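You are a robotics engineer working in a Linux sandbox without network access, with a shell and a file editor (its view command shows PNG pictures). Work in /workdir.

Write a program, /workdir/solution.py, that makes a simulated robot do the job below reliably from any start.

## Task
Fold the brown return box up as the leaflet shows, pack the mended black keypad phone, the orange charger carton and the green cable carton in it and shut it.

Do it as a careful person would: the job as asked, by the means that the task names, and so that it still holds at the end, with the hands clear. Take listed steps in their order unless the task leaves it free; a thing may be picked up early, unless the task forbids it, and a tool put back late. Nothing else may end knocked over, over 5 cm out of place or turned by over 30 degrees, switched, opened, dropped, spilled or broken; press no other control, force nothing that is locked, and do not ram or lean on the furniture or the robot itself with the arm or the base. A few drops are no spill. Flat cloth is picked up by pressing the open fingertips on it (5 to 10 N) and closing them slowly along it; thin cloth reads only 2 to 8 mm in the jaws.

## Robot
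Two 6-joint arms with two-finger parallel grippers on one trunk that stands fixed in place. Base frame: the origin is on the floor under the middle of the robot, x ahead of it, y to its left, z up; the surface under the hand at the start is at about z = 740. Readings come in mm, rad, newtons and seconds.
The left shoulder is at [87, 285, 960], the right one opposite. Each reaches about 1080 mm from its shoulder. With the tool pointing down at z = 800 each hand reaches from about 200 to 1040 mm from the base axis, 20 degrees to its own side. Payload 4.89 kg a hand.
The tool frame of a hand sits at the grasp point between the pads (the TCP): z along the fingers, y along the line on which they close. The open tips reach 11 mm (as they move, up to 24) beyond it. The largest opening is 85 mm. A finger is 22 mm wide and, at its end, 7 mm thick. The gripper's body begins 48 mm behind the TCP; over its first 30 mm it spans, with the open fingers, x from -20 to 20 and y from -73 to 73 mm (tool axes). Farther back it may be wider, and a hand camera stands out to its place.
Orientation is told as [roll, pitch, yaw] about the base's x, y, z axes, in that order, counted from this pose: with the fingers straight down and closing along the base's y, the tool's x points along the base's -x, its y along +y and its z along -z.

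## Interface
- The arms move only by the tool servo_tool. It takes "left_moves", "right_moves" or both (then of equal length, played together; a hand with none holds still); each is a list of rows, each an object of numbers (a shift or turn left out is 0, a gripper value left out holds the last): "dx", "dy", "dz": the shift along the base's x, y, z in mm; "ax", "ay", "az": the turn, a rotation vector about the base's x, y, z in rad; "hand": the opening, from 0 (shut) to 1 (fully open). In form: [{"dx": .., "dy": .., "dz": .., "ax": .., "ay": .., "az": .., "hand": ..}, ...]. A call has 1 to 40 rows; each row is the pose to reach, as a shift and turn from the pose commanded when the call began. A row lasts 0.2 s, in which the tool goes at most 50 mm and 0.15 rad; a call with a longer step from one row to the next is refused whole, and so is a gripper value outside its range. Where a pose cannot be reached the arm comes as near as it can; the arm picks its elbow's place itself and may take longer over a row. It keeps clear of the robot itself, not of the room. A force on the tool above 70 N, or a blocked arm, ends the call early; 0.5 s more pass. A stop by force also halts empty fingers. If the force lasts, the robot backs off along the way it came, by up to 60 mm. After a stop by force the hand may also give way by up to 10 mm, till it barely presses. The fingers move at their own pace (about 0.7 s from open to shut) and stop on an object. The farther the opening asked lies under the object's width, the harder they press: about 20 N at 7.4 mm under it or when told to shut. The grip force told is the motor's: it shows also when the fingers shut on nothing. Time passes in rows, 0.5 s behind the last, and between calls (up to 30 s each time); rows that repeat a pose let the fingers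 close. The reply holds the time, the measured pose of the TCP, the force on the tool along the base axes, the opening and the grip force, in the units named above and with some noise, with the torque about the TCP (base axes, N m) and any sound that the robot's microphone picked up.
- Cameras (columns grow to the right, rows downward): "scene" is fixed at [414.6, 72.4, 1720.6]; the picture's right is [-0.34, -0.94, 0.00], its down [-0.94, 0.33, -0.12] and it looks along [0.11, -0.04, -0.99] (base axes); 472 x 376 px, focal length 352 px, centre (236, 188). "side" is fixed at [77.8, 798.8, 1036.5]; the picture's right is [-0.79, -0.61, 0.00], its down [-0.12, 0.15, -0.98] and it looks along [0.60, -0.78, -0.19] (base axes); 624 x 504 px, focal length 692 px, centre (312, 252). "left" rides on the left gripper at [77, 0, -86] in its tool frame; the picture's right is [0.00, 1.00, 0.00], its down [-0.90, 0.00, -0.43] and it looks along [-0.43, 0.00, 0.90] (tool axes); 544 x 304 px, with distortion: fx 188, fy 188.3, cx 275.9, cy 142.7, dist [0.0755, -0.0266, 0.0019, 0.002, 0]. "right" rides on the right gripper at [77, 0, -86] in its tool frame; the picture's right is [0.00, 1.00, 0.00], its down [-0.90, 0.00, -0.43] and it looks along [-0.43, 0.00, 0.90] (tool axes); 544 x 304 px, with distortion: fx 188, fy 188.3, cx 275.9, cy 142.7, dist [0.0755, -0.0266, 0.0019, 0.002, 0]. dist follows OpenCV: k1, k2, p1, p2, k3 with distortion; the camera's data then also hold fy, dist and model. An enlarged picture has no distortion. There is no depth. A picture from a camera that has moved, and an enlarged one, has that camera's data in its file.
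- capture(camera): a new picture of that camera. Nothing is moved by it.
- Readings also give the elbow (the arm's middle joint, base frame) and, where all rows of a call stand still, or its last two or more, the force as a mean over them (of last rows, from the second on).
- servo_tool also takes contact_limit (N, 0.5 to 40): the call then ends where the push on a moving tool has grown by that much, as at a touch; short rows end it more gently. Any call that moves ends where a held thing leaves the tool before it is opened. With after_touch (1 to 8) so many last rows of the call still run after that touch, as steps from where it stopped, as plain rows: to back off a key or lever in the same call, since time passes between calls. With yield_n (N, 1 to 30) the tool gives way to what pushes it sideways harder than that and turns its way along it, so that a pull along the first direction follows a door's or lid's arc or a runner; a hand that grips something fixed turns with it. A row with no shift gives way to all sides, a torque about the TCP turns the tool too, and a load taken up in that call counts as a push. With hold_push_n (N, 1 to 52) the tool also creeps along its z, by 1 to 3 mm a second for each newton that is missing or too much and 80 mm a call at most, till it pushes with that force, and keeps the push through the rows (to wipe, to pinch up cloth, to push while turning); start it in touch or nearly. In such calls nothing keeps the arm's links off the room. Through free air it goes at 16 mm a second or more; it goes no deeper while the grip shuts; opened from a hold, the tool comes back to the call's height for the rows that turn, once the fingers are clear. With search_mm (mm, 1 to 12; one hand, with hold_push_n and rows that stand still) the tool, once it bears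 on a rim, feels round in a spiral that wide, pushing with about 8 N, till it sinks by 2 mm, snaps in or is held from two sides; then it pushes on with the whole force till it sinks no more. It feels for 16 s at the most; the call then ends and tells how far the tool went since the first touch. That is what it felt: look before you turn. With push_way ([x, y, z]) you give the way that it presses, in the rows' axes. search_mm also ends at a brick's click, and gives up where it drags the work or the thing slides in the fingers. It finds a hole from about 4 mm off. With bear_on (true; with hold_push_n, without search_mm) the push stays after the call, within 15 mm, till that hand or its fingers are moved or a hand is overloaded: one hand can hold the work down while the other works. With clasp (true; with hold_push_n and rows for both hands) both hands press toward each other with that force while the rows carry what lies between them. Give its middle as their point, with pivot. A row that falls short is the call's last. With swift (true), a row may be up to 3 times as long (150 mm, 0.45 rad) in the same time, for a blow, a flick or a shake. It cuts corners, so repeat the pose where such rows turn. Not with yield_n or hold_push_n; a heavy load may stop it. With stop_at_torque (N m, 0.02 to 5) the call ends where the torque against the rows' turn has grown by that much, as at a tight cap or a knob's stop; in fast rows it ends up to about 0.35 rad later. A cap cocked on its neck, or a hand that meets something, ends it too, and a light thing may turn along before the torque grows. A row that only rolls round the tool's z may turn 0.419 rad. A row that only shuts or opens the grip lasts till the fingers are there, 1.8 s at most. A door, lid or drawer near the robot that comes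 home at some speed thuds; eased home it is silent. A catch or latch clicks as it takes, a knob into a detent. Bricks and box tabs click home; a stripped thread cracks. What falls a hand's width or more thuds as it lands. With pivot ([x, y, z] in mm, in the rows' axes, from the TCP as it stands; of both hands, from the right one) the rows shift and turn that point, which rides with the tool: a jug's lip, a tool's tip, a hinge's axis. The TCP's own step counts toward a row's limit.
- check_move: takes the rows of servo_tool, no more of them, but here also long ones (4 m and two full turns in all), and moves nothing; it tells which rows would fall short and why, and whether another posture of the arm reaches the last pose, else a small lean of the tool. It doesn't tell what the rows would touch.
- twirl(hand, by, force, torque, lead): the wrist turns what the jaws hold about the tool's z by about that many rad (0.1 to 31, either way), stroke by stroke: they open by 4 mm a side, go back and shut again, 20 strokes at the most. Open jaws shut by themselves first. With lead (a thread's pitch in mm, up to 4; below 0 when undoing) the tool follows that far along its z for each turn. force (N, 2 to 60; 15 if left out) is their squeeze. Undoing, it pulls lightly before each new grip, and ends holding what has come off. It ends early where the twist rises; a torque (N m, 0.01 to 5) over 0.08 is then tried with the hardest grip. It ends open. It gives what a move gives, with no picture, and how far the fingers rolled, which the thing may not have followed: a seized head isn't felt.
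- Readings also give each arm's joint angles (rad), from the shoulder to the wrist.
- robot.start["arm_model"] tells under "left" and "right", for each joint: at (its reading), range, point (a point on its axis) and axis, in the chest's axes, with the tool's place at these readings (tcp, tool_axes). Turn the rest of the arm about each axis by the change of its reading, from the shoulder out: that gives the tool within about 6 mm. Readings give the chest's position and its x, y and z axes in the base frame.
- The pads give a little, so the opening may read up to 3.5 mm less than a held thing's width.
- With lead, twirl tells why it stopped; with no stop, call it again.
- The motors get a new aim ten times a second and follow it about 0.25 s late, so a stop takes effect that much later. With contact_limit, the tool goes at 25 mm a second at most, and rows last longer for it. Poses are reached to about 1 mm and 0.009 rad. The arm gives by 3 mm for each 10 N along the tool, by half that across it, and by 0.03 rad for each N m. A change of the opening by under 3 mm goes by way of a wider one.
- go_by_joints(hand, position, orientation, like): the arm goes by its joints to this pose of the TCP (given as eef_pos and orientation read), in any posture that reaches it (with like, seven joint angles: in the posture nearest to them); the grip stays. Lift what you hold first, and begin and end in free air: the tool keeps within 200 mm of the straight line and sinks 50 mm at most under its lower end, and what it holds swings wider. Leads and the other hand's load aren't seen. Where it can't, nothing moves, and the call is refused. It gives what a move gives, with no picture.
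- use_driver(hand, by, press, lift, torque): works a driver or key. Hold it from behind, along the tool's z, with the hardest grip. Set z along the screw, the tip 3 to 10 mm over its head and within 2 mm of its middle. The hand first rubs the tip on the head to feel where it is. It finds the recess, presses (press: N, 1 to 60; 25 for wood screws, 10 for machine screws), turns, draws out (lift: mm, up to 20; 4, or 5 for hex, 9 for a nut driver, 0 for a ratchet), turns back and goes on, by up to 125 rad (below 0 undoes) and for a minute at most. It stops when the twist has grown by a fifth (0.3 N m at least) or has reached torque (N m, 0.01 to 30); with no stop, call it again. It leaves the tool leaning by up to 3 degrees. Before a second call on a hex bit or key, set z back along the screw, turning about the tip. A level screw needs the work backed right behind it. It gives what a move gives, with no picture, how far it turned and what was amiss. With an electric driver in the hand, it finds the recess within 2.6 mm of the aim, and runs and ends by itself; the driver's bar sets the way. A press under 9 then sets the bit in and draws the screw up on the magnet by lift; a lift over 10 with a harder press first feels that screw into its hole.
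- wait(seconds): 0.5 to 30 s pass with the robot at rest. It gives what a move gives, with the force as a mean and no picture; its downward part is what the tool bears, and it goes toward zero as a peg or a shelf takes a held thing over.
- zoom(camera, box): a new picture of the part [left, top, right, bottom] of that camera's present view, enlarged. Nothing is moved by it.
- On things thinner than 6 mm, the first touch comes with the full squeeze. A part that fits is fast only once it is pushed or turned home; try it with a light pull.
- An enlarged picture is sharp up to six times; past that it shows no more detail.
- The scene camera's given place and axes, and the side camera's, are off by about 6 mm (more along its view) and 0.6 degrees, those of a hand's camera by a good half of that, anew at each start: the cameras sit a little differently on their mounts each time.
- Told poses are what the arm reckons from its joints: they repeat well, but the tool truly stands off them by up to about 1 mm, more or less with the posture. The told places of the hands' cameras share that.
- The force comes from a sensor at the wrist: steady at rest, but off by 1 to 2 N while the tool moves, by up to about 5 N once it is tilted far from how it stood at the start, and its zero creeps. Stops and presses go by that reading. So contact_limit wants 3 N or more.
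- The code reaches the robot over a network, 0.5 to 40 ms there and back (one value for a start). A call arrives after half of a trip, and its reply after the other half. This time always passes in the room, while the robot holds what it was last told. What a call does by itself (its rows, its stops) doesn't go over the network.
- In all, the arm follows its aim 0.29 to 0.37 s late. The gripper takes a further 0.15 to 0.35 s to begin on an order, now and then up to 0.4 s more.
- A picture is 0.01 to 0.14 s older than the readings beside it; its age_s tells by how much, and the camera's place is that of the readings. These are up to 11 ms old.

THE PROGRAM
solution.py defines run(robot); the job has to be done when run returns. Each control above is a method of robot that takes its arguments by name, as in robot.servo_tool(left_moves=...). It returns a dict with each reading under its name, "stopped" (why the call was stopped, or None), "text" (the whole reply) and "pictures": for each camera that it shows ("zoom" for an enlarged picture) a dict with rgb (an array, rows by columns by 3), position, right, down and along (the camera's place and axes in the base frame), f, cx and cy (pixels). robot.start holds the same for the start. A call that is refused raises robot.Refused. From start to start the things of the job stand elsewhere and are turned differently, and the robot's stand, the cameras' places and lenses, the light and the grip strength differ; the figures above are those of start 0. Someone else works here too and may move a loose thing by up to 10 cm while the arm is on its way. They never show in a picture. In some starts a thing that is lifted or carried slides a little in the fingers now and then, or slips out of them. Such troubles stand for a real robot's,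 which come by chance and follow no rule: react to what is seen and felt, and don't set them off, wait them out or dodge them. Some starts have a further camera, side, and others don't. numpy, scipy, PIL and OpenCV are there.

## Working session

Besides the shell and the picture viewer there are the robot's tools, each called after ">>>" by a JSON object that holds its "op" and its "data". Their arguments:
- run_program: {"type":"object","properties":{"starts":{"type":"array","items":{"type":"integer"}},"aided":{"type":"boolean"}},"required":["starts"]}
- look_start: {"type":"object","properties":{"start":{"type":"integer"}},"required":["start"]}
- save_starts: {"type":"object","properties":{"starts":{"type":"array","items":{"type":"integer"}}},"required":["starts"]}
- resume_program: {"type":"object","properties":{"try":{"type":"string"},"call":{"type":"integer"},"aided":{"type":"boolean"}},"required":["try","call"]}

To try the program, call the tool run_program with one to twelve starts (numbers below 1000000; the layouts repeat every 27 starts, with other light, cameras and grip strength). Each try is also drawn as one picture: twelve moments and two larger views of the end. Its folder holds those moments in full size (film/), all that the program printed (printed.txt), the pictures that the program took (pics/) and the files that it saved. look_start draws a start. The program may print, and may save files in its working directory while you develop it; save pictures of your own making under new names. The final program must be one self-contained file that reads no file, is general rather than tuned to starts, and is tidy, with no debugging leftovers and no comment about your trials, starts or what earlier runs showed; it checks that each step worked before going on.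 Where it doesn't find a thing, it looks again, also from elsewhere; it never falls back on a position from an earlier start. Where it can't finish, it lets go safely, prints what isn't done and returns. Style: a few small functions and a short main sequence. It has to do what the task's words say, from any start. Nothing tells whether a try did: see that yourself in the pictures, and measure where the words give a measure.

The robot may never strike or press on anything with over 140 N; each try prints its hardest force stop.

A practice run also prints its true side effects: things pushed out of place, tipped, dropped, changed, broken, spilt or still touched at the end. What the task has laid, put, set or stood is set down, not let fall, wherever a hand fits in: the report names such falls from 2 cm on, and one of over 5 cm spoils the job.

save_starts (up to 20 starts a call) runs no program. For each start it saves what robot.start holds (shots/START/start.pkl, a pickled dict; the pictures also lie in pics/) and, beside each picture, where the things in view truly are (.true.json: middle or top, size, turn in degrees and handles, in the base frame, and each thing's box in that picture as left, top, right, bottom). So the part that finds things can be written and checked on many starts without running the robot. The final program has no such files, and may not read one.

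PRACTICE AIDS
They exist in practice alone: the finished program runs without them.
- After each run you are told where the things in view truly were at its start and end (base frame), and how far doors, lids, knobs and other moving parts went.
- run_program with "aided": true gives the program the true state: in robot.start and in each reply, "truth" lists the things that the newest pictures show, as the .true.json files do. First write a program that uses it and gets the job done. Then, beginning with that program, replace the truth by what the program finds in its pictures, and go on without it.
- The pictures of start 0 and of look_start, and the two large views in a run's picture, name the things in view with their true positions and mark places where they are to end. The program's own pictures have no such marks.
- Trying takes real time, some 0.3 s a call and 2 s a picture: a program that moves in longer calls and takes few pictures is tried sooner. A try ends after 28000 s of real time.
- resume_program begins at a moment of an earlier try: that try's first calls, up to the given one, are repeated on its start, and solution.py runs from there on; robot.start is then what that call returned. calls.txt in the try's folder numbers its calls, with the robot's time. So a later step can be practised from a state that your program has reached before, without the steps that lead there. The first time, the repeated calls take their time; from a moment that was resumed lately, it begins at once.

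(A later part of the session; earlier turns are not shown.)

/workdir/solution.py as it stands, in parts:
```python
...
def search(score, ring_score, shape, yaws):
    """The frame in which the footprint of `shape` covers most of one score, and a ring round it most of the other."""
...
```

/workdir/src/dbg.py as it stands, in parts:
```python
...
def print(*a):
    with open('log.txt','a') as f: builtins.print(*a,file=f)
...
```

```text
truly, at the end (base frame, mm): brown return box middle [457.0, 181.0, 741.0], turned -87.0 degrees; mended black keypad phone middle [480.0, 212.0, 751.0], turned -178.0 degrees; brown return box inside top [458.0, 181.0, 743.0], turned -87.0 degrees; orange charger carton middle [462.0, 130.0, 755.0], turned -88.0 degrees; green cable carton middle [432.0, 205.0, 752.0], turned -178.0 degrees; brown return box left lid wing middle [457.0, 272.0, 771.0], turned to 90.9 degrees (shut 90.0, open 0.0); brown return box right lid wing middle [465.0, 89.0, 771.0], turned to 91.1 degrees (shut 90.0, open 0.0); brown return box right side middle [461.0, 84.0, 765.0], turned to 90.2 degrees (shut 90.0, open 0.0); brown return box left side middle [452.0, 277.0, 765.0], turned to 90.3 degrees (shut 90.0, open 0.0); brown return box lid middle [464.0, 181.0, 789.0], turned to 92.6 degrees (shut 90.0, open 0.0); brown return box left back ear middle [512.0, 253.0, 765.0], turned to 89.4 degrees (shut 90.0, open 0.0); brown return box right front ear middle [401.0, 111.0, 765.0], turned to 89.6 degrees (shut 90.0, open 0.0); brown return box right back ear middle [518.0, 113.0, 765.0], turned to 89.4 degrees (shut 90.0, open 0.0); brown return box left front ear middle [395.0, 245.0, 765.0], turned to 89.6 degrees (shut 90.0, open 0.0); brown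 return box wall top middle [398.0, 178.0, 789.0], turned to 87.0 degrees (shut 90.0, open 0.0); brown return box lid flap middle [407.0, 178.0, 770.0], turned to 87.0 degrees (shut 90.0, open 0.0)
truly, parts that move: brown return box left back ear turns from 90 (shut) to 0 (open) degrees: 0 at the start, -71.4 to 171.8 on the way, 89.4 at the end; brown return box back wall turns from 90 (shut) to 0 (open) degrees: -0 at the start, -0.2 to 90.6 on the way, 87.3 at the end; brown return box left lid wing turns from 90 (shut) to 0 (open) degrees: 0 at the start, 0 to 160.4 on the way, 90.9 at the end; brown return box left side turns from 90 (shut) to 0 (open) degrees: 0 at the start, 0 to 158.7 on the way, 90.3 at the end; brown return box lid turns from 90 (shut) to 0 (open) degrees: -0 at the start, -0.1 to 92.6 on the way, 92.6 at the end; brown return box right back ear turns from 90 (shut) to 0 (open) degrees: 0 at the start, -70.2 to 169.5 on the way, 89.4 at the end; brown return box lid flap turns from 90 (shut) to 0 (open) degrees: 0 at the start, 0 to 118.5 on the way, 87 at the end; brown return box right lid wing turns from 90 (shut) to 0 (open) degrees: 0 at the start, 0 to 160.5 on the way, 91.1 at the end
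trouble: stopped in row 3 (right hand): the held thing left the tool; the commanded pose is now the measured one
trouble: stopped in row 11 (right hand): the held thing left the tool; the commanded pose is now the measured one
the box is folded, packed and shut

start 239: the program ran to its end; ended at 530 s after 320 calls; force stops 0; side effects: none; picture: runs/086_start239/film.png
truly, at the start (base frame, mm): brown return box middle [519.0, 203.0, 741.0], turned 64.0 degrees; mended black keypad phone middle [421.0, -78.0, 748.0], turned -70.0 degrees; brown return box inside top [517.0, 203.0, 743.0], turned 64.0 degrees; orange charger carton middle [550.0, -112.0, 752.0], turned 89.0 degrees; green cable carton middle [709.0, 47.0, 749.0], turned -6.0 degrees; brown return box right back ear middle [495.0, 348.0, 741.0], turned to 0.0 degrees (shut 90.0, open 0.0); brown return box right side middle [571.0, 311.0, 741.0], turned to 0.0 degrees (shut 90.0, open 0.0); brown return box right lid wing middle [415.0, 374.0, 741.0], turned to 0.0 degrees (shut 90.0, open 0.0); brown return box right front ear middle [650.0, 273.0, 741.0], turned to -0.0 degrees (shut 90.0, open 0.0); brown return box back wall middle [442.0, 240.0, 741.0], turned to -0.0 degrees (shut 90.0, open 0.0); brown return box lid middle [370.0, 275.0, 741.0], turned to -0.0 degrees (shut 90.0, open 0.0); brown return box front wall middle [596.0, 165.0, 741.0], turned to -0.0 degrees (shut 90.0, open 0.0); brown return box left front ear middle [545.0, 57.0, 741.0], turned to -0.0 degrees (shut 90.0, open 0.0); brown return box wall top middle [620.0, 154.0, 741.0], turned to -0.0 degrees (shut 90.0, open 0.0); brown return box lid flap middle [302.0, 308.0, 741.0], turned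 to -0.0 degrees (shut 90.0, open 0.0); yellow polishing cloth middle [453.0, -322.0, 760.0], its own corners [[527.0, -271.0, 741.0], [510.0, -364.0, 743.0], [388.0, -398.0, 741.0], [474.0, -259.0, 750.0]], 24% lying open
truly, at the end (base frame, mm): brown return box middle [460.0, 221.0, 741.0], turned -88.0 degrees; mended black keypad phone middle [485.0, 252.0, 751.0], turned 2.0 degrees; brown return box inside top [462.0, 222.0, 743.0], turned -88.0 degrees; orange charger carton middle [465.0, 171.0, 755.0], turned 94.0 degrees; green cable carton middle [434.0, 245.0, 752.0], turned 2.0 degrees; brown return box right lid wing middle [468.0, 130.0, 772.0], turned to 92.0 degrees (shut 90.0, open 0.0); brown return box left lid wing middle [461.0, 313.0, 772.0], turned to 90.4 degrees (shut 90.0, open 0.0); brown return box right side middle [464.0, 125.0, 765.0], turned to 90.3 degrees (shut 90.0, open 0.0); brown return box left side middle [457.0, 318.0, 765.0], turned to 90.3 degrees (shut 90.0, open 0.0); brown return box lid middle [467.0, 222.0, 789.0], turned to 92.3 degrees (shut 90.0, open 0.0); brown return box right front ear middle [404.0, 152.0, 765.0], turned to 89.6 degrees (shut 90.0, open 0.0); brown return box left back ear middle [516.0, 293.0, 765.0], turned to 89.4 degrees (shut 90.0, open 0.0); brown return box left front ear middle [399.0, 286.0, 765.0], turned to 89.6 degrees (shut 90.0, open 0.0); brown return box right back ear middle [521.0, 154.0, 765.0], turned to 89.4 degrees (shut 90.0, open 0.0); brown return box wall top middle [402.0, 219.0, 789.0], turned to 87.2 degrees (shut 90.0, open 0.0); brown return box lid flap middle [410.0, 220.0, 770.0], turned to 87.2 degrees (shut 90.0, open 0.0)
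truly, parts that move: brown return box right back ear turns from 90 (shut) to 0 (open) degrees: 0 at the start, -71.6 to 169.9 on the way, 89.4 at the end; brown return box right side turns from 90 (shut) to 0 (open) degrees: 0 at the start, 0 to 158.7 on the way, 90.3 at the end; brown return box right lid wing turns from 90 (shut) to 0 (open) degrees: 0 at the start, 0 to 162 on the way, 92 at the end; brown return box right front ear turns from 90 (shut) to 0 (open) degrees: -0 at the start, -71.6 to 164.5 on the way, 89.6 at the end; brown return box back wall turns from 90 (shut) to 0 (open) degrees: -0 at the start, -0.2 to 90.5 on the way, 87.3 at the end; brown return box lid turns from 90 (shut) to 0 (open) degrees: -0 at the start, -0.2 to 92.3 on the way, 92.3 at the end; brown return box front wall turns from 90 (shut) to 0 (open) degrees: -0 at the start, -0 to 90.6 on the way, 89.4 at the end; brown return box left front ear turns from 90 (shut) to 0 (open) degrees: -0 at the start, -72.2 to 164.1 on the way, 89.6 at the end
the box is folded, packed and shut
```

>>> {"op": "run_program", "data": {"starts": [240,241,242]}}

```text
start 240: the program ran to its end; ended at 473 s after 288 calls; force stops 0; side effects: none; picture: runs/087_start240/film.png
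truly, at the start (base frame, mm): brown return box middle [524.0, 34.0, 741.0], turned -95.0 degrees; mended black keypad phone middle [507.0, -213.0, 748.0], turned -139.0 degrees; brown return box inside top [525.0, 34.0, 743.0], turned -95.0 degrees; orange charger carton middle [645.0, -195.0, 752.0], turned 56.0 degrees; green cable carton middle [777.0, -201.0, 749.0], turned -100.0 degrees; brown return box left back ear middle [619.0, 145.0, 741.0], turned to 0.0 degrees (shut 90.0, open 0.0); brown return box back wall middle [609.0, 26.0, 741.0], turned to -0.0 degrees (shut 90.0, open 0.0); brown return box left lid wing middle [701.0, 127.0, 741.0], turned to 0.0 degrees (shut 90.0, open 0.0); brown return box lid middle [688.0, 19.0, 741.0], turned to -0.0 degrees (shut 90.0, open 0.0); brown return box left side middle [535.0, 153.0, 741.0], turned to 0.0 degrees (shut 90.0, open 0.0); yellow polishing cloth middle [503.0, -472.0, 760.0], its own corners [[578.0, -421.0, 741.0], [560.0, -513.0, 743.0], [438.0, -547.0, 741.0], [525.0, -409.0, 750.0]], 24% lying open; brown return box lid flap middle [764.0, 12.0, 741.0], turned to 0.0 degrees (shut 90.0, open 0.0); brown return box right back ear middle [597.0, -93.0, 741.0], turned to 0.0 degrees (shut 90.0, open 0.0); brown return box left front ear middle [448.0, 161.0, 741.0], turned to -0.0 degrees (shut 90.0, open 0.0); brown return box front wall middle [439.0, 41.0, 741.0], turned to -0.0 degrees (shut 90.0, open 0.0); brown return box right lid wing middle [681.0, -90.0, 741.0], turned to 0.0 degrees (shut 90.0, open 0.0)
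truly, at the end (base frame, mm): brown return box middle [505.0, 85.0, 741.0], turned -88.0 degrees; mended black keypad phone middle [529.0, 116.0, 751.0], turned 2.0 degrees; brown return box inside top [507.0, 85.0, 743.0], turned -88.0 degrees; orange charger carton middle [510.0, 35.0, 755.0], turned 92.0 degrees; green cable carton middle [482.0, 110.0, 752.0], turned -178.0 degrees; brown return box left lid wing middle [506.0, 176.0, 771.0], turned to 92.6 degrees (shut 90.0, open 0.0); brown return box right lid wing middle [513.0, -6.0, 771.0], turned to 90.9 degrees (shut 90.0, open 0.0); brown return box left side middle [502.0, 181.0, 765.0], turned to 90.3 degrees (shut 90.0, open 0.0); brown return box right side middle [509.0, -11.0, 765.0], turned to 90.2 degrees (shut 90.0, open 0.0); brown return box lid middle [512.0, 85.0, 788.0], turned to 93.0 degrees (shut 90.0, open 0.0); brown return box left back ear middle [561.0, 157.0, 765.0], turned to 89.4 degrees (shut 90.0, open 0.0); brown return box right front ear middle [449.0, 16.0, 765.0], turned to 89.6 degrees (shut 90.0, open 0.0); brown return box right back ear middle [566.0, 17.0, 765.0], turned to 89.4 degrees (shut 90.0, open 0.0); brown return box left front ear middle [444.0, 150.0, 765.0], turned to 89.6 degrees (shut 90.0, open 0.0); brown return box wall top middle [447.0, 83.0, 789.0], turned to 88.3 degrees (shut 90.0, open 0.0); brown return box lid flap middle [455.0, 83.0, 769.0], turned to 86.6 degrees (shut 90.0, open 0.0)
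truly, parts that move: brown return box left back ear turns from 90 (shut) to 0 (open) degrees: 0 at the start, -73.5 to 169.5 on the way, 89.4 at the end; brown return box back wall turns from 90 (shut) to 0 (open) degrees: -0 at the start, -0.2 to 90.5 on the way, 87.3 at the end; brown return box left lid wing turns from 90 (shut) to 0 (open) degrees: 0 at the start, 0 to 163.3 on the way, 92.6 at the end; brown return box lid turns from 90 (shut) to 0 (open) degrees: -0 at the start, -0.2 to 93 on the way, 93 at the end; brown return box left side turns from 90 (shut) to 0 (open) degrees: 0 at the start, 0 to 159.3 on the way, 90.3 at the end; brown return box lid flap turns from 90 (shut) to 0 (open) degrees: 0 at the start, 0 to 121.4 on the way, 86.6 at the end; brown return box right back ear turns from 90 (shut) to 0 (open) degrees: 0 at the start, -71.9 to 172 on the way, 89.4 at the end; brown return box left front ear turns from 90 (shut) to 0 (open) degrees: -0 at the start, -73.5 to 164.2 on the way, 89.6 at the end
the box is folded, packed and shut

start 241: the program ran to its end; ended at 538 s after 329 calls; force stops 0; side effects: none; picture: runs/087_start241/film.png
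truly, at the start (base frame, mm): brown return box middle [484.0, 116.0, 741.0], turned -27.0 degrees; mended black keypad phone middle [332.0, -65.0, 748.0], turned 16.0 degrees; brown return box inside top [484.0, 117.0, 743.0], turned -27.0 degrees; orange charger carton middle [630.0, -115.0, 752.0], turned 162.0 degrees; green cable carton middle [653.0, -10.0, 749.0], turned -53.0 degrees; brown return box right lid wing middle [658.0, 214.0, 741.0], turned to 0.0 degrees (shut 90.0, open 0.0); brown return box lid flap middle [595.0, 329.0, 741.0], turned to 0.0 degrees (shut 90.0, open 0.0); brown return box lid middle [560.0, 262.0, 741.0], turned to 0.0 degrees (shut 90.0, open 0.0); brown return box right back ear middle [629.0, 136.0, 741.0], turned to 0.0 degrees (shut 90.0, open 0.0); brown return box right front ear middle [550.0, -17.0, 741.0], turned to -0.0 degrees (shut 90.0, open 0.0); brown return box back wall middle [523.0, 191.0, 741.0], turned to -0.0 degrees (shut 90.0, open 0.0); green bench cloth middle [574.0, -376.0, 765.0], its own corners [[494.0, -361.0, 755.0], [491.0, -436.0, 745.0], [538.0, -419.0, 767.0], [599.0, -266.0, 741.0]], 22% lying open; box folding leaflet middle [846.0, 61.0, 873.0], turned -91.0 degrees; brown return box inner wall middle [420.0, -7.0, 741.0], turned to 0.0 degrees (shut 90.0, open 0.0); brown return box wall top middle [432.0, 16.0, 741.0], turned to -0.0 degrees (shut 90.0, open 0.0); brown return box left lid wing middle [464.0, 315.0, 741.0], turned to 0.0 degrees (shut 90.0, open 0.0)
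truly, at the end (base frame, mm): brown return box middle [429.0, 183.0, 741.0], turned -87.0 degrees; mended black keypad phone middle [453.0, 214.0, 751.0], turned -177.0 degrees; brown return box inside top [430.0, 183.0, 743.0], turned -87.0 degrees; orange charger carton middle [434.0, 131.0, 755.0], turned 94.0 degrees; green cable carton middle [403.0, 206.0, 752.0], turned 2.0 degrees; brown return box left lid wing middle [429.0, 274.0, 771.0], turned to 92.5 degrees (shut 90.0, open 0.0); brown return box right lid wing middle [438.0, 91.0, 771.0], turned to 90.7 degrees (shut 90.0, open 0.0); brown return box left side middle [424.0, 279.0, 765.0], turned to 90.1 degrees (shut 90.0, open 0.0); brown return box right side middle [434.0, 86.0, 765.0], turned to 89.9 degrees (shut 90.0, open 0.0); brown return box lid middle [436.0, 183.0, 788.0], turned to 93.2 degrees (shut 90.0, open 0.0); brown return box left back ear middle [484.0, 256.0, 765.0], turned to 89.4 degrees (shut 90.0, open 0.0); brown return box right front ear middle [374.0, 112.0, 765.0], turned to 89.6 degrees (shut 90.0, open 0.0); brown return box right back ear middle [491.0, 116.0, 765.0], turned to 89.4 degrees (shut 90.0, open 0.0); brown return box left front ear middle [367.0, 247.0, 765.0], turned to 89.6 degrees (shut 90.0, open 0.0); brown return box wall top middle [370.0, 180.0, 789.0], turned to 87.9 degrees (shut 90.0, open 0.0); brown return box lid flap middle [379.0, 180.0, 768.0], turned to 86.3 degrees (shut 90.0, open 0.0)
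truly, parts that move: brown return box right lid wing turns from 90 (shut) to 0 (open) degrees: 0 at the start, 0 to 160 on the way, 90.7 at the end; brown return box lid flap turns from 90 (shut) to 0 (open) degrees: 0 at the start, 0 to 119.2 on the way, 86.3 at the end; brown return box lid turns from 90 (shut) to 0 (open) degrees: 0 at the start, -0.2 to 93.2 on the way, 93.2 at the end; brown return box right back ear turns from 90 (shut) to 0 (open) degrees: 0 at the start, -71.6 to 172 on the way, 89.4 at the end; brown return box right front ear turns from 90 (shut) to 0 (open) degrees: -0 at the start, -71.6 to 166.9 on the way, 89.6 at the end; brown return box back wall turns from 90 (shut) to 0 (open) degrees: -0 at the start, -0.2 to 90.5 on the way, 87.3 at the end; brown return box inner wall turns from 90 (shut) to 0 (open) degrees: 0 at the start, 0 to 109.4 on the way, 91.2 at the end; brown return box wall top turns from 90 (shut) to 0 (open) degrees: -0 at the start, -0 to 98.4 on the way, 87.9 at the end
trouble: the phone wasn't gripped
the box is folded, packed and shut

start 242: the program ran to its end; ended at 469 s after 290 calls; force stops 0; side effects: none; picture: runs/087_start242/film.png
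truly, at the start (base frame, mm): brown return box middle [511.0, 9.0, 741.0], turned -37.0 degrees; mended black keypad phone middle [356.0, -176.0, 748.0], turned -30.0 degrees; brown return box inside top [512.0, 11.0, 743.0], turned -37.0 degrees; orange charger carton middle [649.0, -172.0, 752.0], turned -24.0 degrees; green cable carton middle [483.0, -243.0, 749.0], turned 176.0 degrees; green bench cloth middle [624.0, -476.0, 765.0], its own corners [[544.0, -461.0, 755.0], [541.0, -536.0, 745.0], [588.0, -519.0, 767.0], [649.0, -366.0, 741.0]], 22% lying open; brown return box back wall middle [563.0, 77.0, 741.0], turned to -0.0 degrees (shut 90.0, open 0.0); brown return box lid middle [611.0, 141.0, 741.0], turned to -0.0 degrees (shut 90.0, open 0.0); brown return box right back ear middle [658.0, 5.0, 741.0], turned to 0.0 degrees (shut 90.0, open 0.0); brown return box left back ear middle [466.0, 149.0, 741.0], turned to 0.0 degrees (shut 90.0, open 0.0); brown return box right side middle [607.0, -63.0, 741.0], turned to 0.0 degrees (shut 90.0, open 0.0); brown return box left side middle [415.0, 82.0, 741.0], turned to 0.0 degrees (shut 90.0, open 0.0); brown return box right lid wing middle [700.0, 78.0, 741.0], turned to 0.0 degrees (shut 90.0, open 0.0); brown return box left lid wing middle [525.0, 209.0, 741.0], turned to 0.0 degrees (shut 90.0, open 0.0); brown return box front wall middle [460.0, -59.0, 741.0], turned to -0.0 degrees (shut 90.0, open 0.0); brown return box lid flap middle [656.0, 202.0, 741.0], turned to 0.0 degrees (shut 90.0, open 0.0)
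truly, at the end (base frame, mm): brown return box middle [429.0, 85.0, 741.0], turned -87.0 degrees; mended black keypad phone middle [454.0, 117.0, 751.0], turned 3.0 degrees; brown return box inside top [431.0, 85.0, 743.0], turned -87.0 degrees; orange charger carton middle [434.0, 35.0, 755.0], turned -87.0 degrees; green cable carton middle [406.0, 109.0, 752.0], turned -177.0 degrees; brown return box left lid wing middle [429.0, 177.0, 771.0], turned to 90.9 degrees (shut 90.0, open 0.0); brown return box right lid wing middle [438.0, -6.0, 771.0], turned to 91.5 degrees (shut 90.0, open 0.0); brown return box left side middle [425.0, 181.0, 765.0], turned to 90.2 degrees (shut 90.0, open 0.0); brown return box right side middle [434.0, -11.0, 765.0], turned to 89.9 degrees (shut 90.0, open 0.0); brown return box lid middle [437.0, 86.0, 789.0], turned to 92.7 degrees (shut 90.0, open 0.0); brown return box left back ear middle [485.0, 158.0, 765.0], turned to 89.4 degrees (shut 90.0, open 0.0); brown return box right front ear middle [374.0, 15.0, 765.0], turned to 89.6 degrees (shut 90.0, open 0.0); brown return box right back ear middle [491.0, 18.0, 765.0], turned to 89.4 degrees (shut 90.0, open 0.0); brown return box left front ear middle [368.0, 150.0, 765.0], turned to 89.6 degrees (shut 90.0, open 0.0); brown return box wall top middle [371.0, 82.0, 789.0], turned to 88.4 degrees (shut 90.0, open 0.0); brown return box lid flap middle [379.0, 83.0, 769.0], turned to 86.9 degrees (shut 90.0, open 0.0)
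truly, parts that move: brown return box back wall turns from 90 (shut) to 0 (open) degrees: -0 at the start, -0.3 to 90.5 on the way, 87.3 at the end; brown return box lid turns from 90 (shut) to 0 (open) degrees: -0 at the start, -0.2 to 92.7 on the way, 92.7 at the end; brown return box right back ear turns from 90 (shut) to 0 (open) degrees: 0 at the start, -73.3 to 171.7 on the way, 89.4 at the end; brown return box left back ear turns from 90 (shut) to 0 (open) degrees: 0 at the start, -73.3 to 170.6 on the way, 89.4 at the end; brown return box right side turns from 90 (shut) to 0 (open) degrees: 0 at the start, 0 to 159.3 on the way, 89.9 at the end; brown return box left side turns from 90 (shut) to 0 (open) degrees: 0 at the start, 0 to 159.3 on the way, 90.2 at the end; brown return box right lid wing turns from 90 (shut) to 0 (open) degrees: 0 at the start, 0 to 161.2 on the way, 91.5 at the end; brown return box left lid wing turns from 90 (shut) to 0 (open) degrees: 0 at the start, 0 to 160.1 on the way, 90.9 at the end
the box is folded, packed and shut
```

View /workdir/runs/086_start238/film.png

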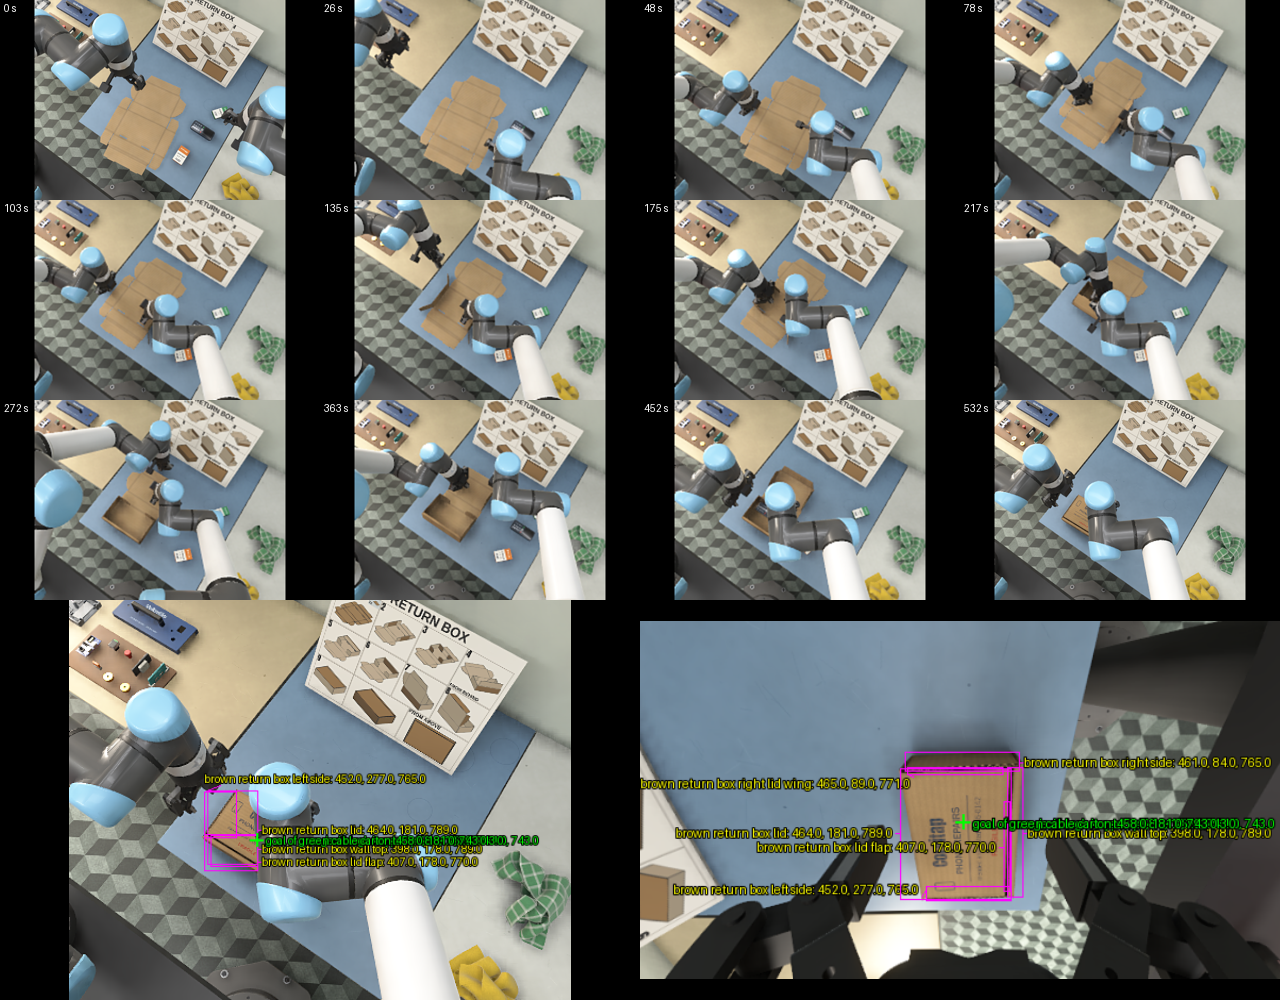

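```bash
cd /workdir; grep -H trouble runs/08[567]_start*/printed.txt | cut -c1-140; echo; cat runs/08[567]_start*/printed.txt | grep -c "folded, packed and shut"; for d in runs/08[567]_start*; do cmp -s $d/solution.py solution.py || echo differs $d; done; python3 -c "
import glob,re
n=[int(re.search(r'start(\d+)',d).group(1)) for d in glob.glob('runs/08[567]_start*')]
print(len(n), len({i%27 for i in n}))"
```

```text
runs/085_start189/printed.txt:trouble: the charger carton wasn't gripped
runs/085_start190/printed.txt:trouble: stopped in row 13 (right hand): the held thing left the tool; the commanded pose is now the measured 
runs/085_start196/printed.txt:trouble: the charger carton wasn't gripped
runs/085_start198/printed.txt:trouble: the charger carton wasn't gripped
runs/085_start204/printed.txt:trouble: stopped in row 16 (right hand): the held thing left the tool; the commanded pose is now the measured 
runs/085_start207/printed.txt:trouble: the fingers have no room at the charger carton
runs/085_start207/printed.txt:trouble: stopped in row 12 (right hand): the held thing left the tool; the commanded pose is now the measured 
runs/086_start228/printed.txt:trouble: the phone wasn't gripped
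runs/086_start232/printed.txt:trouble: the phone wasn't gripped
runs/086_start238/printed.txt:trouble: stopped in row 3 (right hand): the held thing left the tool; the commanded pose is now the measured o
runs/086_start238/printed.txt:trouble: stopped in row 11 (right hand): the held thing left the tool; the commanded pose is now the measured 
runs/087_start241/printed.txt:trouble: the phone wasn't gripped

27
27 27
```

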